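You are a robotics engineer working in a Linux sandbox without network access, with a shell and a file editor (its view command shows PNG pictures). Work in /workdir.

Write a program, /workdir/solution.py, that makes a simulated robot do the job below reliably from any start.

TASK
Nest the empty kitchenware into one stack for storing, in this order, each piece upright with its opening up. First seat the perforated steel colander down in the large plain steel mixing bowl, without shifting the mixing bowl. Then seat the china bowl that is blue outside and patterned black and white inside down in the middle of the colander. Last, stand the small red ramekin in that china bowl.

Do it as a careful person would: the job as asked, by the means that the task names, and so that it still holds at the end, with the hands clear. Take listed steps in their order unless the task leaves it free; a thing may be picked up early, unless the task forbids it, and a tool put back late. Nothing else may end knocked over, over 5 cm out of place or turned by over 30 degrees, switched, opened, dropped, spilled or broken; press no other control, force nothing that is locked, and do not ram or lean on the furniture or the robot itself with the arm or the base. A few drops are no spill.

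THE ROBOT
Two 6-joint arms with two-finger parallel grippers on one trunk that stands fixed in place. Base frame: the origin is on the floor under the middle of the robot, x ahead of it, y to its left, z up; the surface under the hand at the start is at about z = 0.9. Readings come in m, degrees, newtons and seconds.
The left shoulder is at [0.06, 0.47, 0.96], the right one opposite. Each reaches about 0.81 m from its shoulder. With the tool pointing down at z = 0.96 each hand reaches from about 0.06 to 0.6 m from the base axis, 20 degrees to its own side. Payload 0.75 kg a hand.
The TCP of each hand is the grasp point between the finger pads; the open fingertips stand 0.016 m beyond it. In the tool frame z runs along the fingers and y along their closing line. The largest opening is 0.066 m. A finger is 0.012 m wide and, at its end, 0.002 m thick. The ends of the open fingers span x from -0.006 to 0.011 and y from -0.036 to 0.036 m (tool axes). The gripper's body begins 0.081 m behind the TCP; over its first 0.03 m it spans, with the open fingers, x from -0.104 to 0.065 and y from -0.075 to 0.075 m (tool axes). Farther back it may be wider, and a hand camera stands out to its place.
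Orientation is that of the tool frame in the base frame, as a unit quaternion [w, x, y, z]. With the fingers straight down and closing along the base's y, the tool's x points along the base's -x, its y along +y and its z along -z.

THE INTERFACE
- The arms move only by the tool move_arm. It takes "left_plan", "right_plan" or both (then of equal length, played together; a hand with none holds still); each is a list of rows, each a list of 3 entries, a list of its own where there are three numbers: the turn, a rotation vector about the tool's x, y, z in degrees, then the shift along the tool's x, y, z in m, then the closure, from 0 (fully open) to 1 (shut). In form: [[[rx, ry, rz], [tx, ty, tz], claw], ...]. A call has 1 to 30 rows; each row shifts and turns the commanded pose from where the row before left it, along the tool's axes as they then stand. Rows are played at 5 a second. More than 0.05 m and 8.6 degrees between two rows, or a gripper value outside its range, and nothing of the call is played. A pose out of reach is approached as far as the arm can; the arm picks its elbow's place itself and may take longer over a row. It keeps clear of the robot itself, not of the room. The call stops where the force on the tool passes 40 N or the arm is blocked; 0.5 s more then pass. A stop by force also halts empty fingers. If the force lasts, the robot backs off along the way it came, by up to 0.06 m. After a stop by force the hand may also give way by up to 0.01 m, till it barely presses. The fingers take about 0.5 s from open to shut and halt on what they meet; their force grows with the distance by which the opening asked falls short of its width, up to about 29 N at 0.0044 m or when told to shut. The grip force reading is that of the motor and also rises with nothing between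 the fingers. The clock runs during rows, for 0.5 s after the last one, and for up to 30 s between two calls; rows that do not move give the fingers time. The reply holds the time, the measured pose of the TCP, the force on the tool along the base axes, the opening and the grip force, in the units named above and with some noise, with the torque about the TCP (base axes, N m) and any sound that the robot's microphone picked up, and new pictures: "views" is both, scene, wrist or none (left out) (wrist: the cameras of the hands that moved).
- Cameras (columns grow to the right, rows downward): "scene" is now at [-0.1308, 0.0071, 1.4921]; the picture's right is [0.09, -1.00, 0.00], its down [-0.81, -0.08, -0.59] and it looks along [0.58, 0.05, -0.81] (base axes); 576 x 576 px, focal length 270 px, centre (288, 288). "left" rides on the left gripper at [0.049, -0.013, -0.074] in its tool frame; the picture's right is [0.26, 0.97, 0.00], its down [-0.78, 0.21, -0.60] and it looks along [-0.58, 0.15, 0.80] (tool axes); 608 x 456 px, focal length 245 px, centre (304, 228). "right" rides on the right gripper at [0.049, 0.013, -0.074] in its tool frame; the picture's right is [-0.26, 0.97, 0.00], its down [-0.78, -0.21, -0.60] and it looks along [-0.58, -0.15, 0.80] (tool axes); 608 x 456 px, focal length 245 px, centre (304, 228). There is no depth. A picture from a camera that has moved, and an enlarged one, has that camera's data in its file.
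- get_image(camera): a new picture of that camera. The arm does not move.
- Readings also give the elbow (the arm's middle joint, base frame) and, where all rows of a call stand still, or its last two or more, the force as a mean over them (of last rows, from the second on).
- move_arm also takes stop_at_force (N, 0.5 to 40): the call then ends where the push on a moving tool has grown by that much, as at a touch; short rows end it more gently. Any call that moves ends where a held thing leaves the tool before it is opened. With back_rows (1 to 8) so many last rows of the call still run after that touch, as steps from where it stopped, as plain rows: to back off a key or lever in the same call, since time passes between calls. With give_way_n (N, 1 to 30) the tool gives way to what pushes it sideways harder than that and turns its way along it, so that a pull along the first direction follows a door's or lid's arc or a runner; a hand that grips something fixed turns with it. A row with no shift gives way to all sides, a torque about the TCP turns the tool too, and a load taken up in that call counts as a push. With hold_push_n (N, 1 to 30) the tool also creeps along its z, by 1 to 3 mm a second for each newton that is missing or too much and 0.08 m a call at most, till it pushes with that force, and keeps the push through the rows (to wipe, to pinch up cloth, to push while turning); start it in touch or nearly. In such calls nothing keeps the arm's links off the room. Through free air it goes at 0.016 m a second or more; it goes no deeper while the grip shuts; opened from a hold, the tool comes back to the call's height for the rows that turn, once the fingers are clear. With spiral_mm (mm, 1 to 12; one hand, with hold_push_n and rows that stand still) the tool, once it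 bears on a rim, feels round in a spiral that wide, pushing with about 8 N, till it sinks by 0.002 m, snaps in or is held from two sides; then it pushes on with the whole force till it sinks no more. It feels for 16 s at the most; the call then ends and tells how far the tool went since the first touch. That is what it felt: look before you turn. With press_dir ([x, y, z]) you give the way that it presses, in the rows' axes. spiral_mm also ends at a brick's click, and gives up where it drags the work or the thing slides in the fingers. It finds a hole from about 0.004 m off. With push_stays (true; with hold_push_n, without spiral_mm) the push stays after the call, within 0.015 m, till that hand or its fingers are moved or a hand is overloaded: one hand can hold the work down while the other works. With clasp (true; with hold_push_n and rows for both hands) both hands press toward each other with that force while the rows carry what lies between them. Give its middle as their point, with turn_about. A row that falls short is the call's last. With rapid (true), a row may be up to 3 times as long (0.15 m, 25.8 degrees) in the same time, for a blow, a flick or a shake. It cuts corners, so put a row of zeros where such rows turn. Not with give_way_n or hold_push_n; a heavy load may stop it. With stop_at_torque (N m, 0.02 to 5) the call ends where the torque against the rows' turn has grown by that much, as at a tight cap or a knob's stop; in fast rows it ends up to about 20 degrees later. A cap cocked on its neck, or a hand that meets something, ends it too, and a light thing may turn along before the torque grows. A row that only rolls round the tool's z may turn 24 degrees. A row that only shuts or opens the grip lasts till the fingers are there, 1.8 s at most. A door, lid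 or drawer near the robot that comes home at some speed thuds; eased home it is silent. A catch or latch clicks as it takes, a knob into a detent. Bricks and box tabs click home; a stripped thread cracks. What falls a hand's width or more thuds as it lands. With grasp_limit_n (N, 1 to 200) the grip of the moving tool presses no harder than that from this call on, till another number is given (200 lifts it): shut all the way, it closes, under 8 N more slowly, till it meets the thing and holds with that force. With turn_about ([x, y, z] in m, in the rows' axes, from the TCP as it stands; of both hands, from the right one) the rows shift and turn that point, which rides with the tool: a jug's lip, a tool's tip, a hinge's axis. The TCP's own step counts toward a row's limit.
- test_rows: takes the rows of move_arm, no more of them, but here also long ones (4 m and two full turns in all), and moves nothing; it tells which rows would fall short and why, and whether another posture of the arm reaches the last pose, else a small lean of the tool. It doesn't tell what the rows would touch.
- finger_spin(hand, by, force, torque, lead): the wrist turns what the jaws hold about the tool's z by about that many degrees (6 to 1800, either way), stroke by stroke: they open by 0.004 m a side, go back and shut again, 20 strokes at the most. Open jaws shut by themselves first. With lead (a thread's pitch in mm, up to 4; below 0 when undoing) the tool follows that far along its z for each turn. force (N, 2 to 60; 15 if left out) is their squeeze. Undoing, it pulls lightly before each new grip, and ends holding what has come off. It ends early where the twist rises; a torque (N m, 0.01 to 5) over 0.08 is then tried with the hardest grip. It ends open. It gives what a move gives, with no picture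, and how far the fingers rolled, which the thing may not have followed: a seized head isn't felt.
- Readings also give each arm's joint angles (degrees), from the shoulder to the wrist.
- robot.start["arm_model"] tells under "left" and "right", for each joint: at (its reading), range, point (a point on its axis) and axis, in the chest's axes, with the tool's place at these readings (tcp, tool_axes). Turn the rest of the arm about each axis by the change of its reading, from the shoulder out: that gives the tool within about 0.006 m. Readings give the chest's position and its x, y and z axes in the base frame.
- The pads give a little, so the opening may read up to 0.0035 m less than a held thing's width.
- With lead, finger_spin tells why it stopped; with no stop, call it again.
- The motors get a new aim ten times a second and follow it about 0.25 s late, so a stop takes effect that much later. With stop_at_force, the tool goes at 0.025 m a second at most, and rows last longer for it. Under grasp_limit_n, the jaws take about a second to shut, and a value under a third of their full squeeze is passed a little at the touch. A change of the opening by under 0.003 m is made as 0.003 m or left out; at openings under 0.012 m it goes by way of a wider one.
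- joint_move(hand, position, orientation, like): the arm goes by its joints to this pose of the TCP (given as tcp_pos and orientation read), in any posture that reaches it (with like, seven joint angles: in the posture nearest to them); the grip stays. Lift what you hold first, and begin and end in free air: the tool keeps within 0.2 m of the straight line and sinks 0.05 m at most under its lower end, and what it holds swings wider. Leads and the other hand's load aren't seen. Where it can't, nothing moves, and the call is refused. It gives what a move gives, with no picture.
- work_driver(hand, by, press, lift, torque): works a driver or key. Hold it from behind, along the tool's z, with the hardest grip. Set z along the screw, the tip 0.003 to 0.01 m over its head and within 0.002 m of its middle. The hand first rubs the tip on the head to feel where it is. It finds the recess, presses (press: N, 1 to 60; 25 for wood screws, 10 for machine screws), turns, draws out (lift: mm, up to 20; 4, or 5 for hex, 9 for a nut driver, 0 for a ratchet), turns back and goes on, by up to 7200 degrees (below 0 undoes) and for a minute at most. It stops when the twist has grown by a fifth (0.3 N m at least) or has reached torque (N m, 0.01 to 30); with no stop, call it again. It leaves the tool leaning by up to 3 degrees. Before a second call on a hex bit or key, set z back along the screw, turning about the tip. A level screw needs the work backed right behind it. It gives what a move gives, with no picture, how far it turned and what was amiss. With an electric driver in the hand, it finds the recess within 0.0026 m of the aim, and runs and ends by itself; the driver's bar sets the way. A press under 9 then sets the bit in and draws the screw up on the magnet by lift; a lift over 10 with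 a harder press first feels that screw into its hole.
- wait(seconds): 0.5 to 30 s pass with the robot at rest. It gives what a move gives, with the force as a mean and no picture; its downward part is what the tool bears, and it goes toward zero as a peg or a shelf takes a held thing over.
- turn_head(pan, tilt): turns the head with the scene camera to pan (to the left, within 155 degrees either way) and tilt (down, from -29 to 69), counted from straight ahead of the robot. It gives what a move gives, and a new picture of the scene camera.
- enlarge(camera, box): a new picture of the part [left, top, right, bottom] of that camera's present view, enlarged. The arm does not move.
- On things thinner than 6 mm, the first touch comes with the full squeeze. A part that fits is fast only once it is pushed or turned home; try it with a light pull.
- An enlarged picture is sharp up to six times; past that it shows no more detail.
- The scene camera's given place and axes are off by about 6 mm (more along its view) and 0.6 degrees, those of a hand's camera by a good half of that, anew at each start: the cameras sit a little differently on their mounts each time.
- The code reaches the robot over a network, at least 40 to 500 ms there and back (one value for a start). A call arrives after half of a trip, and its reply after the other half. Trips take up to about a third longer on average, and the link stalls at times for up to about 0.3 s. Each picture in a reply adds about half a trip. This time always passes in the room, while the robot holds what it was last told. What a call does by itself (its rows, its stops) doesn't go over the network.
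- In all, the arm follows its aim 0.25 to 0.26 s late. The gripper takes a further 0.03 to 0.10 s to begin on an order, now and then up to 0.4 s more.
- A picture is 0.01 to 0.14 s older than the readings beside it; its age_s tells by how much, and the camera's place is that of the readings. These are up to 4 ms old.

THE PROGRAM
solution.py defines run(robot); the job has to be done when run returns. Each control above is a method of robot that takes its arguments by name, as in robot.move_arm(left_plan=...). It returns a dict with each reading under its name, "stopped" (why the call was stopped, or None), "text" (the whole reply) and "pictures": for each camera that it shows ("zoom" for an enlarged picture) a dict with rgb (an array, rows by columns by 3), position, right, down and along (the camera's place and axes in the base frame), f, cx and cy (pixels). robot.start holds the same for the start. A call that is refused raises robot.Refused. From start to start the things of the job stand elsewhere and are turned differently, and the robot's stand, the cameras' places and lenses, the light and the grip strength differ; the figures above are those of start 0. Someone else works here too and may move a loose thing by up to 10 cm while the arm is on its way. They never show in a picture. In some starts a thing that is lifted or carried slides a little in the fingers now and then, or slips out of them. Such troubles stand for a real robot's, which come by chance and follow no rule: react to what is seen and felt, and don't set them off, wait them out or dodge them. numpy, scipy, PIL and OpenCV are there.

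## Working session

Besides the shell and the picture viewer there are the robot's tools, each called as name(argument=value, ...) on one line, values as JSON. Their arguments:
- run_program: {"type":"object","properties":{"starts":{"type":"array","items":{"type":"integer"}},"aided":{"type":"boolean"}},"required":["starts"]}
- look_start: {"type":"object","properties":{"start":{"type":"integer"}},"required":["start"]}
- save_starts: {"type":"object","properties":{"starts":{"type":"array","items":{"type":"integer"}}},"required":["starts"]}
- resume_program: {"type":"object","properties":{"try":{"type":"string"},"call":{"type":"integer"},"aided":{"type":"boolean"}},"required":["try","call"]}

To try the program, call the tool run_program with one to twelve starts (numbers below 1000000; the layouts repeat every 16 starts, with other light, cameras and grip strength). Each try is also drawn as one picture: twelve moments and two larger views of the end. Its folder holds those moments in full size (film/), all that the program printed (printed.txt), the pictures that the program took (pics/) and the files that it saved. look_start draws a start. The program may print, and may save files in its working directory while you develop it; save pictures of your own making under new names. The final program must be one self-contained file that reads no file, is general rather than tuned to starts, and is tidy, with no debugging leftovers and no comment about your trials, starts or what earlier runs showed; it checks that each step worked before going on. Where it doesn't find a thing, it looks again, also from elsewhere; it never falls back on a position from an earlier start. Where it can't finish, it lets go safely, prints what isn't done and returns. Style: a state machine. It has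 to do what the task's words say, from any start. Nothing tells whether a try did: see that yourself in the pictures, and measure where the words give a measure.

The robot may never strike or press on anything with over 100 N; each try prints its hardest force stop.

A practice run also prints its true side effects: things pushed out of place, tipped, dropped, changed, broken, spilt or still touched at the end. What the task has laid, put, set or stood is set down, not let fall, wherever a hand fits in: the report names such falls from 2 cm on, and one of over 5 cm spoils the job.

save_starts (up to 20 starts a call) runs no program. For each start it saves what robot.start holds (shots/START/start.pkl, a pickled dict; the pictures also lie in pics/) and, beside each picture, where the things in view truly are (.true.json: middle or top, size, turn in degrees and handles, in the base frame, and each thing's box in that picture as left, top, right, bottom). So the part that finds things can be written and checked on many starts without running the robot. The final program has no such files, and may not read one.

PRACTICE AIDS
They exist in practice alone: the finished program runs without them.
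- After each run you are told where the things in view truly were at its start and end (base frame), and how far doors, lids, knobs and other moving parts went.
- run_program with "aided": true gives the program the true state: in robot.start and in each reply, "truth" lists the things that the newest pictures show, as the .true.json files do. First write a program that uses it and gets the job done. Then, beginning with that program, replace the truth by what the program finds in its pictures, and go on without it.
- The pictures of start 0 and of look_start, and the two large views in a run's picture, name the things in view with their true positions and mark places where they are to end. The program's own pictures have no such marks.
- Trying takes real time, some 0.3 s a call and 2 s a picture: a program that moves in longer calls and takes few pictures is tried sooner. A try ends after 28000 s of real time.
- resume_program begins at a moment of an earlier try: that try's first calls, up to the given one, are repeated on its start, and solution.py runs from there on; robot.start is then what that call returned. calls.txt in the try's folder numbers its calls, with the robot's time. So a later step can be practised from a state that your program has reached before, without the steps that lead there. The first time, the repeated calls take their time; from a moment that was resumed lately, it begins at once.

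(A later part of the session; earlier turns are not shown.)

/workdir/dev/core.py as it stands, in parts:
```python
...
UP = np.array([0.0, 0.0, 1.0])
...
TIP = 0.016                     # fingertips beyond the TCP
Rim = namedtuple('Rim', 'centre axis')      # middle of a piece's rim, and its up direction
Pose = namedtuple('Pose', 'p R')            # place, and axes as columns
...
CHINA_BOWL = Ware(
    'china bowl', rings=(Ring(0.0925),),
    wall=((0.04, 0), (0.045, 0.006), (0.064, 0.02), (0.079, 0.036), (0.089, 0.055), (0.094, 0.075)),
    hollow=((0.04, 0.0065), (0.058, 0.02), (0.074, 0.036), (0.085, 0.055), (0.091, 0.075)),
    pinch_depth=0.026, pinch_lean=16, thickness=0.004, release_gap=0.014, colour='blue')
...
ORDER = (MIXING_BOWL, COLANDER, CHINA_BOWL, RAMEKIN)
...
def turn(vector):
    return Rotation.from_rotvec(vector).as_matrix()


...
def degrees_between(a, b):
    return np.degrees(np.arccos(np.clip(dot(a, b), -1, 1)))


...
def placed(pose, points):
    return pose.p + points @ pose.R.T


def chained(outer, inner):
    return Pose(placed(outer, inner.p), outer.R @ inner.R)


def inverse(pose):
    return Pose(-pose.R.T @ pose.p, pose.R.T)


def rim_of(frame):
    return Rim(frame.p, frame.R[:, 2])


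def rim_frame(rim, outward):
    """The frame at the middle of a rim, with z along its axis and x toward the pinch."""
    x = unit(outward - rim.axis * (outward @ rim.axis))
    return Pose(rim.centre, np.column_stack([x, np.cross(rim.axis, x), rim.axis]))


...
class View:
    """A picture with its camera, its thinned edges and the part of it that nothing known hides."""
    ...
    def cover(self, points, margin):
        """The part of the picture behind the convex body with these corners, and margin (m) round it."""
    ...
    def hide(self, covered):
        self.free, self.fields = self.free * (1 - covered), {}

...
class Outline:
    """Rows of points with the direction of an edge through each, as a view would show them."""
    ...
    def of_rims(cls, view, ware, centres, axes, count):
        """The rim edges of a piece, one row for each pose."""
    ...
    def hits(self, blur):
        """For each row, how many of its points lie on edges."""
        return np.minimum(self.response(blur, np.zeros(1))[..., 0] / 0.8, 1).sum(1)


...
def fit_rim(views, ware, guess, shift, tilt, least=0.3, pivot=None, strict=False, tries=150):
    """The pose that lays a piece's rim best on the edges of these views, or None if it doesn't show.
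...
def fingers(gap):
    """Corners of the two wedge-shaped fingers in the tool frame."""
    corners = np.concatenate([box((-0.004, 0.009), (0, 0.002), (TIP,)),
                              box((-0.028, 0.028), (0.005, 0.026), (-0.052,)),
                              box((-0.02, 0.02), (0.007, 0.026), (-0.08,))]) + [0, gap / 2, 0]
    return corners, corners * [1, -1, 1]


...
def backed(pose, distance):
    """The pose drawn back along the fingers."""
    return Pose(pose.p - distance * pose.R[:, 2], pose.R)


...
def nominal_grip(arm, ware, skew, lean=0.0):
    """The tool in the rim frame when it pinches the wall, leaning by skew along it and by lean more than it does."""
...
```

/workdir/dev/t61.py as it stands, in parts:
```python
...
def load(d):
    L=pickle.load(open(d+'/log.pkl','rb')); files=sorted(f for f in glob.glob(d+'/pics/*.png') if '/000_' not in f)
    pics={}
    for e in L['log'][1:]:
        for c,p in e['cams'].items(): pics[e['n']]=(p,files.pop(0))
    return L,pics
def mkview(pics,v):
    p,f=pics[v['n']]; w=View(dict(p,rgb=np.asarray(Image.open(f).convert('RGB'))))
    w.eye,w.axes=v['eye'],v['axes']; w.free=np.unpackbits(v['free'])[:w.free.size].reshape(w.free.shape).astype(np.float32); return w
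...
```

run_program(starts=[1039], aided=true)

```text
start 1039: the program ran to its end; ended at 199 s after 114 calls; force stops 0; side effects: none; picture: runs/045_start1039/film.png
truly, at the start (base frame, m): colander middle [0.41, 0.23, 0.962], turned -90.0 degrees; steel mixing bowl middle [0.4, -0.05, 0.962], turned -90.0 degrees; serving bowl middle [0.298, -0.351, 0.937], turned -89.0 degrees; ramekin middle [0.528, -0.313, 0.923], turned 131.0 degrees; hot plate knob middle [0.57, 0.437, 0.942], turned to -90.0 degrees (shut -90.0, open 90.0); tea towel middle [0.365, 0.761, 0.903], its own corners [[0.265, 0.634, 0.901], [0.271, 0.634, 0.903], [0.27, 0.642, 0.904], [0.267, 0.645, 0.907]], 26% lying open; left table drawer middle [0.449, 0.54, 0.765], slid to 0.0 (shut 0.0, open 0.34); saucepan middle [0.664, 0.548, 1.032], turned 142.0 degrees
truly, at the end (base frame, m): colander middle [0.397, -0.052, 0.974], turned -84.0 degrees; steel mixing bowl middle [0.397, -0.052, 0.962], turned -87.0 degrees; serving bowl middle [0.402, -0.049, 0.971], turned -145.0 degrees; ramekin middle [0.403, -0.049, 0.962], turned 152.0 degrees; pork rind middle [0.555, -0.525, 0.946], turned -73.0 degrees; pork rind middle [0.581, -0.526, 0.957], turned -104.0 degrees; hot plate knob middle [0.57, 0.437, 0.942], turned to -90.0 degrees (shut -90.0, open 90.0); pork rind middle [0.581, -0.535, 0.939], turned -68.0 degrees; pork rind middle [0.604, -0.492, 0.945], turned -147.0 degrees; pork rind middle [0.608, -0.467, 0.948], turned -142.0 degrees; pork rind middle [0.587, -0.567, 0.931], turned -36.0 degrees; pork rind middle [0.6, -0.579, 0.95], turned -49.0 degrees; pork rind middle [0.604, -0.515, 0.933], turned -166.0 degrees; pork rind middle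 [0.621, -0.543, 0.958], turned 22.0 degrees; pork rind middle [0.613, -0.558, 0.941], turned -25.0 degrees; pork rind middle [0.619, -0.53, 0.941], turned 174.0 degrees
truly, parts that move: hot plate knob turns from -90 (shut) to 90 (open) degrees: -90 at the start, -90 to -90 on the way, -90 at the end; left table drawer slides from 0 (shut) to 340 (open) mm: 0 at the start, 0 to 0 on the way, 0 at the end; blender speed dial turns from -60 (shut) to 60 (open) degrees: -60 at the start, -60 to -60 on the way, -60 at the end; blender pulse button slides from 0 (shut) to 3 (open) mm: -0 at the start, -0 to -0 on the way, -0 at the end; middle table drawer slides from 0 (shut) to 340 (open) mm: 0 at the start, 0 to 0 on the way, 0 at the end; right table drawer slides from 0 (shut) to 340 (open) mm: 0 at the start, 0 to 0 on the way, 0 at the end
All pieces are nested.
```

```bash
cd /workdir && cp dev/solution_v4.py solution.py; cat runs/044_start1039/pics/073_right.json; echo; grep -n "china bowl" -A14 runs/045_start1039/dev.txt | sed -n 1,75p | cut -c1-220
```

```text
{"position": [0.2678, -0.4435, 1.2438], "right": [0.2214, 0.9408, 0.2569], "down": [0.8623, -0.3118, 0.399], "along": [0.4555, 0.1332, -0.8802], "f": 244.6, "cx": 304.0, "cy": 228.0, "age_s": 0.036}
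65:== locate china bowl t=69.2
66-   #42 fit chi s s=0.94 move=[-0.5  1.   1. ] axis=[ 0.  -0.1] err=[-3.5  2.   1.5] true=[ 298. -351.  937.] tilt 0
67-      colour_match 0.83
68:== locate_stack china bowl t=70.6
69-   #44 fit col s s=0.76 move=[ 0.3 -0.1  0.1] axis=[4.1 0.6] err=[-5.2 -0.   0.7] true=[398. -53. 974.] tilt 3
70-      plan_pinch right -88 [r 90 d 25 [16. -0.]] gap 0.046 cost 12.5
71:== sight_stack china bowl t=73.3
72-   #45 l t=79.2 p=[ 241.   185.5 1294.7] lag=[-4.   2.  -2.4] F=20 gap=66.0 over=-19 
73-   #46 fit col l s=0.79 move=[26.9  6.7 -2.1] axis=[ 0.7 -1.3] err=[25.3  8.7 -1.7] true=[398. -53. 974.] tilt 3
74-   #47 fit col l s=0.80 move=[28.   5.6 -3.6] axis=[ 1.  -1.2] err=[26.2  7.6 -3.2] true=[398. -53. 974.] tilt 3
75:== approach china bowl t=79.2
76-   #48 r t=83.5 p=[ 299.1 -461.5 1033.5] lag=[-0.2 -2.7  0.4] F=10 gap=46.0 over=-120 
77:== close_in china bowl t=83.5
78-   #49 fit chi r s=0.88 move=[ 6.8  9.5 18.4] axis=[-0.  -5.3] err=[ 4.1 14.3 19.1] true=[ 298. -351.  937.] tilt 0
79-   #50 r t=86.6 p=[ 305.1 -428.7  985.8] lag=[-0.5 -0.2  3.6] F=8 gap=46.0 over=-160 
80-   #51 r t=88.3 p=[ 304.6 -427.9  975.1] lag=[-1.3  0.3  3.5] F=6 gap=46.0 over=-165 
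81:== grasp china bowl t=88.3
82-   #52 r t=90.3 p=[ 305.6 -428.4  974.7] lag=[-0.3 -0.2  3.1] F=6 gap=8.6 over=-165 
83:== lift china bowl t=90.3
84-   #53 r t=94.7 p=[ 303.1 -429.  1168.5] lag=[-2.6 -4.7 -2.1] F=18 gap=8.5 over=-41 
85-   #54 fit chi r s=0.81 move=[ 0.5  2.3 -4.2] axis=[0.2 2.3] err=[-2.4  5.3 13.6] true=[ 304. -344. 1124.] tilt 8
86:== carry china bowl t=94.7
87-      plan_seating side -10 tip 12 foot [ 0.  0. 12.] now [ -88.7 -287.5  134.6] grip [r 91 d 25 [19.  0.]] read [r 91 d 7 [19.  0.]]
88-   #55 r t=99.8 p=[ 320.6 -116.7 1167.8] lag=[-1.1 -2.5 -2.7] F=25 gap=8.5 over=-38 
89-   #56 fit chi r s=0.76 move=[ 3.4 -0.4 -3.3] axis=[ 1.4 -0.1] err=[ -3.7 -11.3  -6.6] true=[ 393.  -46. 1147.] tilt 5
90:== lower china bowl t=99.8
91-   #57 fit chi sl s=0.68 move=[-4.4 12.1 24.8] axis=[-4.7  1.7] err=[-4.6 -1.4 -0.1] true=[ 393.  -45. 1147.] tilt 5
92-   #57 fit col sl s=0.79 move=[-0.3  0.1  0.3] axis=[4.1 0.5] err=[-5.5  0.1  0.9] true=[398. -53. 974.] tilt 3
93-      plan_seating side -10 tip 12 foot [ 0.  0. 12.] now [  1.3   5.9 162.4] grip [r 91 d 27 [19. -0.]] read [r 97 d 29 [16.  3.]]
94-   #59 r t=104.8 p=[ 330.3 -106.3 1097.2] lag=[ 0.3 -0.9 -3. ] F=26 gap=8.5 over=-37 
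95-   #60 fit chi sl s=0.86 move=[ 0.9 -1.9 -4. ] axis=[9.8 6.1] err=[-3.7 -1.  -0.5] true=[ 401.  -46. 1050.] tilt 11
96-   #60 fit col sl s=0.76 move=[-0.6  0.3  0.4] axis=[4.1 0.6] err=[-5.8  0.2  1. ] true=[398. -53. 974.] tilt 3
97-      plan_seating side -10 tip 12 foot [ 0.  0. 12.] now [ 0.8  2.4 65.6] grip [r 92 d 22 [19. -2.]] read [r 97 d 24 [16.  1.]]
98-   #62 r t=108.8 p=[ 330.4 -105.8 1053.4] lag=[  1.3   0.7 -10.2] F=16 gap=8.5 over=-57 
99-   #63 fit chi sl s=0.92 move=[-2.8  1.8  1.3] axis=[9.6 8.3] err=[-5.5 -0.5  0.5] true=[ 400.  -46. 1004.] tilt 13
100-   #63 fit col sl s=0.72 move=[-0.6  0.2  0.6] axis=[4.3 0.4] err=[-6.1  0.3  1.1] true=[398. -53. 974.] tilt 3
101-      plan_seating side -10 tip 12 foot [ 0.  0. 12.] now [-1.9  1.5 20.7] grip [r 90 d 23 [18. -2.]] read [r 96 d 25 [15.  1.]]
102-   #65 r t=112.6 p=[ 329.9 -105.6 1036.7] lag=[  1.    1.8 -14. ] F=21 gap=8.5 over=-67 
103-   #66 fit chi sl s=0.92 move=[-0.7 -0.6  1.5] axis=[8.8 7.6] err=[-5.3 -1.4  0.5] true=[400. -46. 989.] tilt 12
104-   #66 fit col sl s=0.70 move=[-1.2  0.6  0.5] axis=[4.2 0.4] err=[-5.5 -0.2  1.1] true=[397. -52. 974.] tilt 3
--
110:== release china bowl t=116.2
111-   #71 r t=120.1 p=[ 329.6 -107.6 1030.6] lag=[  0.7   1.2 -11.9] F=17 gap=14.6 over=-75 
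112-   #72 r t=122.6 p=[ 328.  -108.6 1078.5] lag=[ 1.1  2.2 -9.9] F=6 gap=14.3 over=-50 
113-   #73 r t=124.5 p=[ 326.5 -111.  1149.9] lag=[-0.6 -0.7  2.8] F=26 gap=14.3 over=-16 
114-   #74 r t=127.8 p=[ 302.3 -470.5 1156.7] lag=[ 2.3 -0.4 -3.3] F=13 gap=14.3 over=-43 
115:== inspect china bowl t=127.8
116-   #75 fit chi sl s=0.96 move=[ 9.4  4.6 -1.2] axis=[3.9 0.7] err=[-5.  -0.3  0.6] true=[402. -49. 971.] tilt 3
117-   #75 fit col sl s=0.75 move=[-1.1  0.8  0.2] axis=[4.  0.5] err=[-5.1 -0.1  0.7] true=[397. -52. 974.] tilt 3
118-   #77 l t=132.6 p=[ 296.5  468.5 1164.8] lag=[-3.7 -1.4  4.8] F=7 gap=66.0 over=-43 
119-== locate ramekin t=132.6
120-   #79 fit ram s s=0.94 move=[-1.5  3.1  2.1] axis=[ 1.  -0.2] err=[-4.9  1.2  2.1] true=[ 528. -313.  923.] tilt 0
121-      colour_match 1.00
122-== locate_stack ramekin t=134.0
123-   #81 fit col s s=0.75 move=[ 0.2 -0.1  0.8] axis=[4.5 0.4] err=[-5.5 -0.2  1.5] true=[397. -52. 974.] tilt 3
124-      plan_pinch right -161 [r 43 d 18 [ 4. -0.]] gap 0.046 cost 3.4
125-== sight_stack ramekin t=137.1
126-   #82 l t=143.4 p=[ 240.6  186.2 1298.4] lag=[-3.7  2.   1.3] F=21 gap=66.0 over=-19 
127-   #83 fit col l s=0.69 move=[27.7  6.8 -1.4] axis=[ 0.9 -0.8] err=[26.2  8.  -0.8] true=[397. -52. 974.] tilt 3
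128-   #84 fit col l s=0.79 move=[28.   5.9 -3.9] axis=[ 0.9 -1.5] err=[26.4  7.7 -3.3] true=[397. -52. 974.] tilt 3
129-== approach ramekin t=143.4
--
176: END china bowl [0.402, -0.049, 0.971] tilt 3 [0.926, 1.016]
177- END ramekin [0.403, -0.049, 0.962] tilt 3 [0.936, 0.989]
```

```bash
cd /workdir/dev && cat > t70.py <<'E'
import os; os.environ['OMP_NUM_THREADS']=os.environ['OPENBLAS_NUM_THREADS']='1'
from t61 import *
import json, types
def tool_of(e,h):
    w,x,y,z=e[h+'_orientation']; return Pose(np.array(e[h+'_tcp_pos']),Rotation.from_quat([x,y,z,w]).as_matrix())
def cam_of(p): return Pose(np.array(p['position']),np.array([p[k] for k in('right','down','along')]).T)
def case1039(name,gap=.005):
    L,_=load('../runs/045_start1039'); e=L['log'][54]
    mount=chained(inverse(tool_of(e,'right')),cam_of(e['cams']['right']))
    p=json.load(open(f'../runs/044_start1039/pics/{name}_right.json'))
    tool=chained(cam_of(p),inverse(mount))
    v=View(dict(p,rgb=np.asarray(Image.open(f'../runs/044_start1039/pics/{name}_right.png').convert('RGB'))))
    for part in fingers(gap): v.hide(v.cover(placed(tool,part),.0015))
    frame=chained(tool,inverse(nominal_grip(types.SimpleNamespace(sign=-1),CHINA_BOWL,0)))
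    return v,tool,frame
def describe(w,tool,frame,rim):
    g=chained(inverse(rim_frame(rim,tool.p-rim.centre)),tool)
    a=rim.axis@frame.R
    return f"droop {np.degrees(np.arctan2(-a[0],a[2])):.0f} twist {np.degrees(np.arcsin(a[1])):.0f} tipdepth {-backed(g,-TIP).p[2]*1000:.0f} tipr {backed(g,-TIP).p[0]*1000:.0f}"
if __name__=='__main__':
  w=CHINA_BOWL
  for name in('073','075','112','114'):
    v,tool,frame=case1039(name); pivot=frame.p+w.radius*frame.R[:,0]
    for sh,ti in((.005,6.),(.008,14.)):
        r=core.fit_rim([v],w,rim_of(frame),sh,ti,least=.1,pivot=pivot,tries=400)
        print(name,ti,bool(r),round(S['s'],2),describe(w,tool,frame,S['r']))
    for droop in(20,35,50,65,80):
        R=turn(-np.radians(droop)*frame.R[:,1]); tip=backed(tool,-TIP).p
        g=Rim(tip+R@(frame.p-pivot),R@frame.R[:,2])
        r=core.fit_rim([v],w,g,.008,10.,least=.1,pivot=tip,tries=200)
        print('   ',droop,bool(r),round(S['s'],2),describe(w,tool,frame,S['r']))
E
python3 t70.py
```

```text
Traceback (most recent call last):
  File "/workdir/dev/t70.py", line 23, in <module>
    v,tool,frame=case1039(name); pivot=frame.p+w.radius*frame.R[:,0]
                 ~~~~~~~~^^^^^^
  File "/workdir/dev/t70.py", line 9, in case1039
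    mount=chained(inverse(tool_of(e,'right')),cam_of(e['cams']['right']))
                          ~~~~~~~^^^^^^^^^^^
  File "/workdir/dev/t70.py", line 5, in tool_of
    w,x,y,z=e[h+'_orientation']; return Pose(np.array(e[h+'_tcp_pos']),Rotation.from_quat([x,y,z,w]).as_matrix())
            ~^^^^^^^^^^^^^^^^^^
KeyError: 'right_orientation'
```

```bash
cd /workdir/dev && sed -i "s/mount=chained(inverse(tool_of(e,'right'))/mount=chained(inverse(tool_of(L['log'][53],'right'))/" t70.py && python3 t70.py
```

```text
073 6.0 True 0.81 droop -6 twist -7 tipdepth 28 tipr 91
073 14.0 True 0.99 droop 24 twist -7 tipdepth 11 tipr 86
    20 True 0.97 droop 22 twist -8 tipdepth 4 tipr 92
    35 True 0.97 droop 22 twist -8 tipdepth 4 tipr 92
    50 True 0.97 droop 22 twist -8 tipdepth 3 tipr 93
    65 False 0.5 droop 76 twist 10 tipdepth -0 tipr 96
    80 True 0.5 droop 76 twist 10 tipdepth -0 tipr 94
075 6.0 True 0.66 droop -8 twist -7 tipdepth 28 tipr 89
075 14.0 True 0.81 droop 27 twist -11 tipdepth 9 tipr 88
    20 True 0.84 droop 25 twist -12 tipdepth 3 tipr 94
    35 True 0.84 droop 25 twist -11 tipdepth 3 tipr 94
    50 True 0.83 droop 25 twist -12 tipdepth 2 tipr 94
    65 True 0.6 droop 75 twist 16 tipdepth -2 tipr 95
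    80 True 0.59 droop 75 twist 16 tipdepth -3 tipr 94
112 6.0 False 0.35 droop -1 twist 2 tipdepth 26 tipr 86
112 14.0 False 0.4 droop -1 twist 4 tipdepth 26 tipr 86
    20 False 0.22 droop 16 twist 9 tipdepth 1 tipr 90
    35 False 0.33 droop 46 twist 18 tipdepth -5 tipr 95
    50 True 0.7 droop 71 twist 25 tipdepth -6 tipr 101
    65 True 0.7 droop 71 twist 25 tipdepth -6 tipr 95
    80 True 0.7 droop 72 twist 25 tipdepth -5 tipr 95
114 6.0 True 0.6 droop -10 twist -8 tipdepth 30 tipr 90
114 14.0 True 0.66 droop -10 twist -10 tipdepth 28 tipr 91
    20 True 0.53 droop 17 twist -1 tipdepth 1 tipr 91
    35 True 0.54 droop 17 twist -2 tipdepth 1 tipr 91
    50 True 0.72 droop 74 twist 21 tipdepth -6 tipr 103
    65 True 0.73 droop 74 twist 21 tipdepth -6 tipr 95
    80 True 0.73 droop 74 twist 21 tipdepth -6 tipr 95
```

```bash
cd /workdir/dev && cat > t71.py <<'E'
from t70 import *
import multiprocessing as mp, cv2
cv2.setNumThreads(1)
def nums(w,tool,frame,rim):
    g=chained(inverse(rim_frame(rim,tool.p-rim.centre)),tool); a=rim.axis@frame.R
    return (np.degrees(np.arctan2(-a[0],a[2])),np.degrees(np.arcsin(a[1])),-backed(g,-TIP).p[2]*1000,backed(g,-TIP).p[0]*1000)
def hyps(v,w,tool,frame):
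    pivot=frame.p+w.radius*frame.R[:,0]; res={}
    sl=pivot+(w.pinch_depth-.005)*tool.R[:,2]
    R=turn(-np.radians(22)*frame.R[:,1])
    H={'snug':(rim_of(frame),pivot,.005,6.),'wide':(rim_of(frame),pivot,.008,14.),
       'sag':(Rim(sl+R@(frame.p-pivot),R@frame.R[:,2]),sl,.006,8.)}
    for k,(g,pv,sh,ti) in H.items():
        r=core.fit_rim([v],w,g,sh,ti,least=.1,pivot=pv,tries=400 if k!='sag' else 250); rim=S['r']
        o=Outline.of_rims(v,w,rim.centre[None],rim.axis[None],180)
        res[k]=dict(ok=bool(r),s=S['s'],hits=o.hits(1.2)[0]/o.seen.shape[1],seen=o.seen.mean(),n=nums(w,tool,frame,rim),tilt=degrees_between(rim.axis,UP),rim=tuple(rim))
    return res
def cases(d):
    try: L,pics=load(d)
    except Exception: return
    done=set()
    for f in L['fits']:
        if 'pivot' in f['kw'] and f['n'] not in done and f.get('state') in('lift','carry'):
            done.add(f['n'])
            w=[x for x in ORDER if x.name==f['ware']][0]; g=Rim(*f['guess'])
            try: v=mkview(pics,f['views'][0])
            except Exception: continue
            e=[e for e in L['log'][:f['n']] if 'right_orientation' in e][-1]
            yield f,w,v,tool_of(e,f['views'][0]['cam']),rim_frame(g,f['kw']['pivot']-g.centre),pics[f['n']][1],e[f['views'][0]['cam']+'_finger_gap']
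def do(d):
    return [dict(run=d.split('/')[-1],n=f['n'],state=f['state'],ware=w.name,true=f['truth']['tilt'] if f['truth'] and f['truth']['n']>=f['n'] else None,file=fn,gap=gap,res=hyps(v,w,tool,frame)) for f,w,v,tool,frame,fn,gap in cases(d)]
if __name__=='__main__':
    for name in('073','075'):
        v,tool,frame=case1039(name); r=hyps(v,CHINA_BOWL,tool,frame)
        for k,x in r.items(): print(name,k,x['ok'],round(x['s'],2),round(x['hits'],2),round(x['seen'],2),np.array(x['n']))
    ds=[d for p in('012','015','018','020','021','022','025','039','040','041','043','045') for d in sorted(glob.glob(f'../runs/{p}_*'))]
    with mp.Pool() as p: R=sum(p.map(do,ds,1),[])
    pickle.dump(R,open('/tmp/feel2.pkl','wb')); print(len(R))
E
time python3 t71.py
```

```text
073 snug True 0.81 0.08 0.1 [-5.5 -7.  28.2 90.8]
073 wide True 0.99 0.32 0.33 [23.8 -6.9 10.8 86.3]
073 sag True 0.98 0.34 0.34 [22.6 -7.6  5.7 90.6]
075 snug True 0.66 0.07 0.09 [-7.7 -6.9 28.5 89.4]
075 wide True 0.81 0.29 0.36 [ 26.5 -10.9   9.2  88.5]
075 sag True 0.84 0.31 0.37 [ 25.5 -11.3   5.   92.2]
373
real	1m53.415s
user	3m38.821s
sys	0m3.720s
```

```bash
cd /workdir/dev && cat > t72.py <<'E'
import pickle,numpy as np
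np.set_printoptions(precision=2,suppress=True,linewidth=200)
R=pickle.load(open('/tmp/feel2.pkl','rb'))
for w in('colander','china bowl','ramekin'):
    Q=[r for r in R if r['ware']==w]; print('=====',w,len(Q))
    for k in('snug','wide','sag'):
        P=lambda f:np.percentile([f(r['res'][k]) for r in Q],[0,5,50,95,100])
        print(k,'s',P(lambda x:x['s']),'hits',P(lambda x:x['hits']),'droop',P(lambda x:x['n'][0]).round(),'depth',P(lambda x:x['n'][2]).round())
    for r in Q:
        a,b=r['res']['snug'],r['res']['sag']
        if b['ok'] and b['hits']>a['hits'] and (b['n'][0]-a['n'][0]>8 or a['n'][2]-b['n'][2]>8):
            print(r['run'],r['n'],r['state'],'true',r['true'],'gap',r['gap'],*[f"| {k} {x['s']:.2f} {x['hits']:.2f} tilt {x['tilt']:.0f} {np.array(x['n']).round()}" for k,x in r['res'].items()])
E
python3 t72.py | cut -c1-230 | head -90
```

```text
===== colander 149
snug s [0.37 0.46 0.67 0.81 0.92] hits [0.04 0.05 0.08 0.11 0.14] droop [-10.  -2.   2.   8.  12.] depth [16. 18. 23. 28. 31.]
wide s [0.4  0.48 0.7  0.83 0.92] hits [0.04 0.05 0.08 0.12 0.18] droop [-9. -3.  2.  9. 24.] depth [13. 15. 22. 31. 37.]
sag s [0.24 0.33 0.59 0.76 0.82] hits [0.04 0.06 0.08 0.12 0.19] droop [-4. -2.  2. 31. 46.] depth [-7. -1. 10. 15. 17.]
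012_start102 18 lift true 3 gap 0.0034 | snug 0.50 0.05 tilt 2 [  1.   0.  23. 109.] | wide 0.52 0.06 tilt 10 [  2.  10.  16. 112.] | sag 0.54 0.06 tilt 9 [  1.   9.   9. 113.]
012_start102 20 carry true 11 gap 0.0034 | snug 0.52 0.05 tilt 10 [  2.   1.  22. 110.] | wide 0.60 0.06 tilt 9 [  4.   5.  19. 110.] | sag 0.60 0.07 tilt 11 [  4.   9.  13. 112.]
012_start104 20 carry true 5 gap 0.0035 | snug 0.66 0.08 tilt 7 [  3.   2.  25. 106.] | wide 0.66 0.08 tilt 7 [  3.   2.  26. 106.] | sag 0.63 0.08 tilt 9 [  2.   5.  16. 108.]
012_start105 19 carry true 6 gap 0.0032 | snug 0.56 0.06 tilt 7 [ -1.  -2.  24. 106.] | wide 0.59 0.06 tilt 6 [ -2.   1.  24. 107.] | sag 0.33 0.10 tilt 28 [ 29.  -4.  -7. 103.]
012_start106 41 carry true 7 gap 0.0039 | snug 0.57 0.07 tilt 7 [  4.   1.  23. 108.] | wide 0.64 0.08 tilt 7 [  4.   0.  24. 107.] | sag 0.58 0.08 tilt 10 [  2.   4.  10. 112.]
012_start107 17 lift true 3 gap 0.0031 | snug 0.67 0.09 tilt 7 [  3.   6.  23. 107.] | wide 0.70 0.09 tilt 9 [  3.   8.  18. 107.] | sag 0.69 0.10 tilt 12 [  2.  11.  10. 109.]
012_start108 18 lift true 11 gap 0.0046 | snug 0.77 0.14 tilt 13 [ 12.  -3.  24. 107.] | wide 0.76 0.13 tilt 14 [ 12.  -4.  26. 105.] | sag 0.74 0.15 tilt 8 [  8.   2.   2. 109.]
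012_start108 20 carry true 10 gap 0.0064 | snug 0.39 0.06 tilt 3 [ 10.  -5.  23. 102.] | wide 0.61 0.18 tilt 12 [24. -1. 14. 99.] | sag 0.62 0.19 tilt 10 [ 21.  -1.   4. 109.]
012_start110 32 lift true 10 gap 0.0038 | snug 0.49 0.05 tilt 6 [ -2.   7.  23. 110.] | wide 0.55 0.05 tilt 14 [ -6.  14.  21. 111.] | sag 0.34 0.09 tilt 35 [ 33.  -8.  -4. 110.]
012_start110 34 carry true 5 gap 0.0038 | snug 0.42 0.05 tilt 11 [  0.   3.  24. 109.] | wide 0.46 0.05 tilt 22 [ -9.  11.  22. 112.] | sag 0.34 0.09 tilt 24 [ 33.  -6.  -4. 110.]
012_start39 39 lift true 3 gap 0.0049 | snug 0.49 0.05 tilt 4 [ -2.   5.  20. 106.] | wide 0.49 0.05 tilt 2 [ -1.  -1.  24. 105.] | sag 0.40 0.08 tilt 14 [ 12.  -6.   9. 106.]
015_start100 38 lift true 5 gap 0.0032 | snug 0.64 0.06 tilt 1 [ -1.   2.  24. 105.] | wide 0.84 0.09 tilt 4 [ -2.   5.  15. 104.] | sag 0.46 0.07 tilt 4 [  2.  -2.  10. 104.]
015_start102 18 lift true 2 gap 0.0034 | snug 0.52 0.05 tilt 3 [  1.  -2.  26. 109.] | wide 0.53 0.05 tilt 11 [  3.  10.  16. 111.] | sag 0.54 0.06 tilt 10 [  3.  10.  11. 112.]
015_start104 18 lift true 5 gap 0.0029 | snug 0.58 0.06 tilt 5 [ -0.   4.  26. 108.] | wide 0.63 0.07 tilt 6 [  1.   6.  23. 107.] | sag 0.51 0.07 tilt 17 [  5.  16.  14. 128.]
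015_start105 17 lift true 4 gap 0.0032 | snug 0.52 0.05 tilt 2 [ -1.   1.  26. 106.] | wide 0.51 0.06 tilt 1 [  0.   0.  25. 106.] | sag 0.33 0.09 tilt 33 [ 31.  -6.  -0. 114.]
015_start106 18 lift true 6 gap 0.0039 | snug 0.62 0.08 tilt 7 [  5.   3.  22. 107.] | wide 0.65 0.09 tilt 7 [  5.   4.  20. 108.] | sag 0.63 0.09 tilt 8 [  3.   7.   9. 110.]
015_start106 20 carry true 8 gap 0.0039 | snug 0.61 0.07 tilt 7 [  5.   2.  23. 107.] | wide 0.61 0.08 tilt 7 [  5.   2.  22. 107.] | sag 0.61 0.09 tilt 10 [  2.   6.   9. 111.]
018_start1001 20 carry true 4 gap 0.0041 | snug 0.67 0.09 tilt 3 [  7.   7.  19. 104.] | wide 0.70 0.10 tilt 2 [  6.   4.  17. 105.] | sag 0.71 0.11 tilt 1 [  5.   6.  10. 106.]
021_start1000 20 carry true 7 gap 0.0032 | snug 0.60 0.07 tilt 11 [  0.  -0.  24. 103.] | wide 0.63 0.08 tilt 11 [  1.   4.  18. 104.] | sag 0.63 0.08 tilt 13 [ -0.   7.  11. 105.]
021_start1001 20 carry true 5 gap 0.0038 | snug 0.71 0.09 tilt 3 [  4.   2.  23. 103.] | wide 0.72 0.09 tilt 2 [  4.   3.  22. 103.] | sag 0.72 0.09 tilt 1 [  3.   5.  14. 105.]
021_start110 34 carry true 7 gap 0.0043 | snug 0.38 0.04 tilt 13 [ -1.   0.  27. 107.] | wide 0.42 0.04 tilt 16 [ -4.   1.  26. 109.] | sag 0.34 0.09 tilt 21 [ 30.  -8.   1. 114.]
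022_start201 18 lift true 6 gap 0.0037 | snug 0.60 0.07 tilt 4 [  2.   2.  23. 110.] | wide 0.64 0.08 tilt 11 [  4.  10.  21. 110.] | sag 0.57 0.08 tilt 6 [  2.   6.  14. 111.]
022_start201 20 carry true 9 gap 0.0037 | snug 0.61 0.07 tilt 9 [  2.  -1.  27. 108.] | wide 0.61 0.07 tilt 9 [  2.  -1.  28. 107.] | sag 0.59 0.08 tilt 4 [  1.   5.  14. 112.]
022_start202 18 lift true 6 gap 0.0035 | snug 0.65 0.09 tilt 5 [  4.   1.  21. 106.] | wide 0.67 0.09 tilt 5 [  4.   2.  16. 107.] | sag 0.65 0.10 tilt 6 [  2.   5.   7. 109.]
022_start203 18 lift true 10 gap 0.0045 | snug 0.69 0.12 tilt 11 [ 11.  -1.  18. 108.] | wide 0.70 0.12 tilt 13 [ 12.  -2.  23. 111.] | sag 0.72 0.14 tilt 10 [  8.   3.   3. 115.]
022_start203 20 carry true 1 gap 0.0045 | snug 0.66 0.11 tilt 1 [ 11.  -1.  20. 103.] | wide 0.67 0.12 tilt 2 [ 12.  -2.  25. 107.] | sag 0.62 0.12 tilt 3 [ 10.   1.   8. 118.]
022_start204 19 carry true 4 gap 0.0039 | snug 0.79 0.11 tilt 4 [  6.  -0.  19. 103.] | wide 0.81 0.12 tilt 4 [  6.  -0.  18. 103.] | sag 0.73 0.12 tilt 7 [  4.   3.   6. 107.]
022_start207 21 carry true 7 gap 0.0038 | snug 0.68 0.09 tilt 7 [  4.   0.  24. 104.] | wide 0.69 0.09 tilt 7 [  5.   1.  24. 104.] | sag 0.65 0.09 tilt 10 [  3.   4.  12. 106.]
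022_start208 17 lift true 4 gap 0.0032 | snug 0.75 0.08 tilt 2 [  1.   1.  23. 107.] | wide 0.76 0.08 tilt 2 [  1.   2.  23. 107.] | sag 0.74 0.09 tilt 4 [ -0.   4.  15. 108.]
022_start209 18 lift true 4 gap 0.004 | snug 0.66 0.08 tilt 5 [  4.   1.  21. 108.] | wide 0.70 0.09 tilt 5 [  4.   2.  18. 109.] | sag 0.66 0.09 tilt 5 [  2.   5.   9. 111.]
022_start209 20 carry true 6 gap 0.0043 | snug 0.70 0.10 tilt 3 [  7.   0.  18. 107.] | wide 0.77 0.10 tilt 4 [  9.  -4.  33. 107.] | sag 0.70 0.11 tilt 6 [  5.   3.   6. 112.]
022_start210 17 lift true 3 gap 0.0035 | snug 0.74 0.11 tilt 5 [ 4. -1. 26. 99.] | wide 0.76 0.11 tilt 6 [ 5. -2. 28. 98.] | sag 0.77 0.12 tilt 5 [  2.   4.   6. 109.]
022_start210 19 carry true 3 gap 0.0043 | snug 0.64 0.10 tilt 5 [  5.  -5.  19. 107.] | wide 0.75 0.13 tilt 3 [  8.  -1.  16. 106.] | sag 0.71 0.13 tilt 2 [  6.   1.   8. 109.]
022_start211 18 lift true 6 gap 0.0034 | snug 0.60 0.06 tilt 2 [  1.   0.  22. 106.] | wide 0.64 0.08 tilt 4 [  3.   1.  16. 106.] | sag 0.53 0.07 tilt 8 [  4.   7.   8. 115.]
025_start212 17 lift true 1 gap 0.004 | snug 0.61 0.07 tilt 5 [  4.   2.  26. 103.] | wide 0.65 0.08 tilt 7 [  5.   5.  22. 111.] | sag 0.68 0.09 tilt 7 [  2.   6.  11. 114.]
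025_start212 19 carry true 8 gap 0.004 | snug 0.57 0.07 tilt 3 [  5.   1.  29. 107.] | wide 0.71 0.08 tilt 5 [  6.  -1.  37. 109.] | sag 0.64 0.09 tilt 5 [  3.   8.   9. 114.]
025_start214 18 lift true 2 gap 0.003 | snug 0.48 0.05 tilt 1 [ -1.   1.  21. 107.] | wide 0.65 0.06 tilt 9 [ -1.   9.  14. 108.] | sag 0.57 0.06 tilt 8 [ -1.   8.   9. 110.]
025_start216 18 lift true 10 gap 0.0042 | snug 0.59 0.08 tilt 8 [  7.   2.  18. 109.] | wide 0.66 0.10 tilt 8 [  7.   3.  13. 112.] | sag 0.67 0.11 tilt 8 [  6.   5.   7. 114.]
025_start216 20 carry true 6 gap 0.0042 | snug 0.38 0.05 tilt 6 [  8.   0.  21. 108.] | wide 0.43 0.06 tilt 10 [  7.   5.  17. 109.] | sag 0.43 0.07 tilt 14 [  6.   8.   8. 113.]
025_start217 18 lift true 6 gap 0.0037 | snug 0.80 0.11 tilt 5 [  5.   0.  26. 107.] | wide 0.81 0.12 tilt 5 [  4.   3.  19. 102.] | sag 0.69 0.11 tilt 8 [  5.   6.  12. 119.]
025_start220 19 carry true 7 gap 0.003 | snug 0.66 0.07 tilt 9 [ -3.  -0.  25. 108.] | wide 0.70 0.07 tilt 9 [ -3.   0.  24. 108.] | sag 0.33 0.09 tilt 25 [ 26. -15.  -2. 108.]
025_start221 17 lift true 5 gap 0.0038 | snug 0.83 0.11 tilt 5 [  4.   3.  26. 110.] | wide 0.83 0.11 tilt 6 [  4.   3.  26. 110.] | sag 0.80 0.12 tilt 8 [  3.   7.  14. 113.]
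025_start221 19 carry true 5 gap 0.0038 | snug 0.67 0.09 tilt 1 [  3.   1.  25. 109.] | wide 0.71 0.08 tilt 5 [  5.  -3.  35. 111.] | sag 0.61 0.09 tilt 3 [  1.   5.  11. 113.]
025_start222 37 lift true 7 gap 0.003 | snug 0.69 0.08 tilt 2 [ -1.   1.  21. 111.] | wide 0.74 0.09 tilt 2 [ -2.   1.  19. 111.] | sag 0.66 0.09 tilt 4 [ -3.   4.  11. 113.]
025_start223 18 lift true 5 gap 0.0034 | snug 0.71 0.08 tilt 4 [  3.   1.  25. 109.] | wide 0.71 0.09 tilt 5 [  3.   2.  23. 109.] | sag 0.71 0.09 tilt 6 [  1.   6.  10. 112.]
025_start223 20 carry true 6 gap 0.0034 | snug 0.52 0.06 tilt 5 [  3.   0.  26. 108.] | wide 0.56 0.06 tilt 5 [  4.  -3.  33. 110.] | sag 0.55 0.08 tilt 8 [  1.   5.  10. 113.]
039_start12 18 lift true 2 gap 0.0039 | snug 0.72 0.08 tilt 1 [ -1.   1.  26. 109.] | wide 0.74 0.07 tilt 1 [ -1.  -1.  31. 101.] | sag 0.70 0.08 tilt 5 [ -2.   5.  13. 111.]
039_start13 17 lift true 5 gap 0.0036 | snug 0.57 0.08 tilt 6 [  5.   0.  25. 110.] | wide 0.61 0.09 tilt 7 [  6.   1.  25. 111.] | sag 0.60 0.10 tilt 9 [  3.   8.   5. 115.]
039_start13 102 lift true 4 gap 0.0039 | snug 0.73 0.10 tilt 7 [  6.  -1.  25. 110.] | wide 0.72 0.10 tilt 8 [  7.  -2.  28. 113.] | sag 0.75 0.12 tilt 6 [  4.   4.   8. 115.]
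039_start13 104 carry true 4 gap 0.0042 | snug 0.67 0.11 tilt 4 [  9.  -3.  23. 107.] | wide 0.66 0.11 tilt 5 [  9.  -3.  25. 107.] | sag 0.66 0.12 tilt 3 [  6.   2.   5. 115.]
039_start14 17 lift true 10 gap 0.004 | snug 0.69 0.09 tilt 7 [  5.  -1.  24. 108.] | wide 0.75 0.09 tilt 9 [  7.  -5.  33. 108.] | sag 0.76 0.11 tilt 5 [  3.   3.   8. 111.]
039_start304 17 lift true 5 gap 0.0031 | snug 0.75 0.08 tilt 2 [  1.   2.  25. 106.] | wide 0.75 0.08 tilt 3 [  1.   2.  25. 105.] | sag 0.73 0.08 tilt 5 [ -0.   5.  15. 107.]
039_start304 78 carry true 4 gap 0.0034 | snug 0.67 0.07 tilt 3 [ -1.   1.  27. 101.] | wide 0.69 0.07 tilt 2 [ -1.   3.  21. 108.] | sag 0.43 0.08 tilt 10 [  8.  -5.  11. 108.]
039_start305 18 lift true 3 gap 0.0033 | snug 0.68 0.09 tilt 6 [  5.   1.  22. 106.] | wide 0.67 0.09 tilt 6 [  5.   1.  21. 106.] | sag 0.67 0.10 tilt 6 [  2.   4.   7. 108.]
039_start307 79 lift true 7 gap 0.0039 | snug 0.69 0.07 tilt 6 [  2.   6.  25. 109.] | wide 0.77 0.08 tilt 12 [  4.  12.  21. 110.] | sag 0.66 0.08 tilt 10 [  4.  10.  11. 112.]
039_start307 81 carry true 11 gap 0.0039 | snug 0.72 0.08 tilt 16 [ 4. -3. 30. 99.] | wide 0.78 0.08 tilt 16 [ 5. -3. 33. 98.] | sag 0.65 0.08 tilt 12 [  3.   5.  11. 110.]
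039_start308 62 lift true 6 gap 0.0041 | snug 0.76 0.08 tilt 3 [  0.   3.  21. 112.] | wide 0.79 0.09 tilt 4 [ -0.   4.  18. 113.] | sag 0.81 0.09 tilt 5 [ -1.   6.  12. 115.]
039_start310 94 lift true 30 gap 0.0038 | snug 0.81 0.12 tilt 28 [  4.   0.  19. 106.] | wide 0.82 0.12 tilt 28 [  4.  -0.  17. 107.] | sag 0.82 0.12 tilt 30 [  3.  -2.   9. 109.]
039_start310 96 carry true 6 gap 0.0036 | snug 0.72 0.09 tilt 3 [ 5.  3. 28. 99.] | wide 0.79 0.11 tilt 1 [  3.  -1.  14. 107.] | sag 0.77 0.11 tilt 3 [  2.  -3.   7. 110.]
040_start308 40 lift true 6 gap 0.0034 | snug 0.68 0.08 tilt 3 [  2.   2.  25. 113.] | wide 0.80 0.09 tilt 3 [  1.   3.  20. 113.] | sag 0.71 0.09 tilt 5 [ -1.   5.  11. 116.]
040_start309 17 lift true 8 gap 0.0039 | snug 0.45 0.05 tilt 3 [ -2.   2.  25. 106.] | wide 0.48 0.05 tilt 8 [  2.   8.  26. 105.] | sag 0.34 0.10 tilt 35 [ 34.  -6.  -2. 114.]
040_start309 73 lift true 7 gap 0.0039 | snug 0.64 0.06 tilt 8 [ -2.   7.  20. 108.] | wide 0.68 0.07 tilt 9 [ -3.   7.  17. 108.] | sag 0.52 0.07 tilt 4 [  2.   3.  11. 108.]
040_start311 55 lift true 2 gap 0.0042 | snug 0.59 0.09 tilt 4 [  5.   2.  25. 102.] | wide 0.64 0.10 tilt 2 [  6.   0.  24. 109.] | sag 0.61 0.10 tilt 5 [  4.  -4.   8. 113.]
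040_start311 57 carry true 4 gap 0.0042 | snug 0.64 0.10 tilt 3 [  6.   0.  22. 109.] | wide 0.69 0.10 tilt 3 [  7.   3.  32. 101.] | sag 0.69 0.11 tilt 10 [  4.  -8.   9. 114.]
041_start313 20 carry true 5 gap 0.0039 | snug 0.68 0.08 tilt 6 [  6.  -4.  28. 108.] | wide 0.72 0.09 tilt 6 [  6.  -4.  30. 107.] | sag 0.60 0.09 tilt 5 [  4.   5.  10. 108.]
041_start314 35 carry true 8 gap 0.0035 | snug 0.66 0.08 tilt 8 [  3.   1.  24. 107.] | wide 0.69 0.09 tilt 8 [  3.   2.  24. 107.] | sag 0.59 0.08 tilt 10 [  1.   5.  12. 111.]
041_start315 17 lift true 6 gap 0.0039 | snug 0.66 0.10 tilt 9 [  9.  -0.  25. 106.] | wide 0.71 0.11 tilt 9 [  9.  -1.  24. 106.] | sag 0.72 0.12 tilt 7 [  6.   4.   7. 111.]
041_start315 19 carry true 3 gap 0.0045 | snug 0.64 0.12 tilt 4 [ 11.  -0.  16. 107.] | wide 0.60 0.12 tilt 3 [ 10.   0.  14. 107.] | sag 0.65 0.13 tilt 3 [  9.   2.   6. 111.]
041_start316 18 lift true 5 gap 0.0039 | snug 0.49 0.05 tilt 6 [ -1.   6.  23. 110.] | wide 0.58 0.06 tilt 12 [  2.  12.  17. 109.] | sag 0.56 0.07 tilt 4 [ -1.   4.   9. 110.]
041_start316 20 carry true 7 gap 0.0039 | snug 0.64 0.07 tilt 8 [  1.  -0.  22. 106.] | wide 0.52 0.06 tilt 9 [ -0.  -3.  28. 101.] | sag 0.62 0.08 tilt 11 [ -1.   4.   9. 109.]
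041_start317 17 lift true 7 gap 0.004 | snug 0.64 0.09 tilt 8 [  7.   3.  17. 106.] | wide 0.69 0.11 tilt 8 [  6.   4.  13. 107.] | sag 0.71 0.11 tilt 8 [  5.   6.   5. 108.]
041_start317 19 carry true 2 gap 0.004 | snug 0.56 0.08 tilt 2 [  7.   2.  20. 104.] | wide 0.60 0.09 tilt 2 [  7.   2.  19. 105.] | sag 0.57 0.09 tilt 7 [  5.   7.   5. 109.]
043_start1032 18 lift true 51 gap 0.0019 | snug 0.39 0.06 tilt 10 [  5.  -8.  20. 104.] | wide 0.46 0.06 tilt 14 [  4. -13.  24. 110.] | sag 0.53 0.16 tilt 47 [ 46.   0.  -5. 122.]
043_start1032 44 carry true 7 gap 0.0034 | snug 0.55 0.06 tilt 11 [  2.  -2.  28. 104.] | wide 0.66 0.07 tilt 11 [  1.   4.  24. 106.] | sag 0.56 0.07 tilt 12 [  1.   6.  14. 106.]
045_start1039 20 carry true 7 gap 0.0039 | snug 0.68 0.10 tilt 5 [  6.   3.  22. 104.] | wide 0.71 0.10 tilt 5 [  5.   3.  21. 103.] | sag 0.64 0.11 tilt 6 [  4.   9.   7. 107.]
===== china bowl 116
snug s [0.41 0.57 0.81 0.97 1.  ] hits [0.06 0.08 0.13 0.18 0.2 ] droop [-7. -2.  3.  7.  9.] depth [19. 22. 25. 29. 30.]
wide s [0.57 0.66 0.83 0.97 0.99] hits [0.06 0.08 0.14 0.18 0.2 ] droop [-12.  -5.   4.   7.   8.] depth [19. 22. 25. 29. 30.]
sag s [0.36 0.43 0.79 0.92 0.97] hits [0.11 0.12 0.15 0.2  0.24] droop [-5. -3.  3. 25. 27.] depth [-1.  1.  9. 11. 12.]
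012_start100 56 lift true 8 gap 0.0073 | snug 0.82 0.15 tilt 6 [ 5.  1. 23. 84.] | wide 0.83 0.15 tilt 6 [ 5.  0. 23. 84.] | sag 0.83 0.17 tilt 10 [ 4. -8.  9. 93.]
012_start100 58 carry true 3 gap 0.0073 | snug 0.77 0.15 tilt 2 [ 6.  0. 25. 84.] | wide 0.77 0.15 tilt 2 [ 6.  0. 25. 84.] | sag 0.90 0.17 tilt 9 [ 4. -6.  8. 92.]
012_start101 53 lift true 2 gap 0.0074 | snug 0.92 0.16 tilt 6 [ 5. -0. 25. 83.] | wide 0.93 0.16 tilt 7 [ 6. -0. 26. 83.] | sag 0.84 0.17 tilt 7 [ 2. -6.  7. 91.]
012_start101 55 carry true 2 gap 0.0074 | snug 0.69 0.13 tilt 3 [ 5. -2. 24. 84.] | wide 0.74 0.13 tilt 3 [ 5. -2. 22. 82.] | sag 0.67 0.15 tilt 7 [ 2. -5.  9. 89.]
012_start102 57 lift true 4 gap 0.008 | snug 0.68 0.11 tilt 1 [ 1. -2. 24. 88.] | wide 0.87 0.10 tilt 10 [ -5. -10.  26.  90.] | sag 0.51 0.18 tilt 25 [25.  4.  3. 90.]
012_start102 59 carry true 11 gap 0.008 | snug 0.67 0.07 tilt 1 [-7. -6. 29. 90.] | wide 0.67 0.07 tilt 1 [-7. -7. 28. 90.] | sag 0.72 0.11 tilt 6 [-0. -8.  9. 95.]
012_start103 58 lift true 7 gap 0.0043 | snug 0.71 0.16 tilt 8 [ 9. -1. 22. 81.] | wide 0.77 0.08 tilt 16 [-11. -12.  29.  90.] | sag 0.71 0.17 tilt 7 [ 6. -5.  8. 87.]
```

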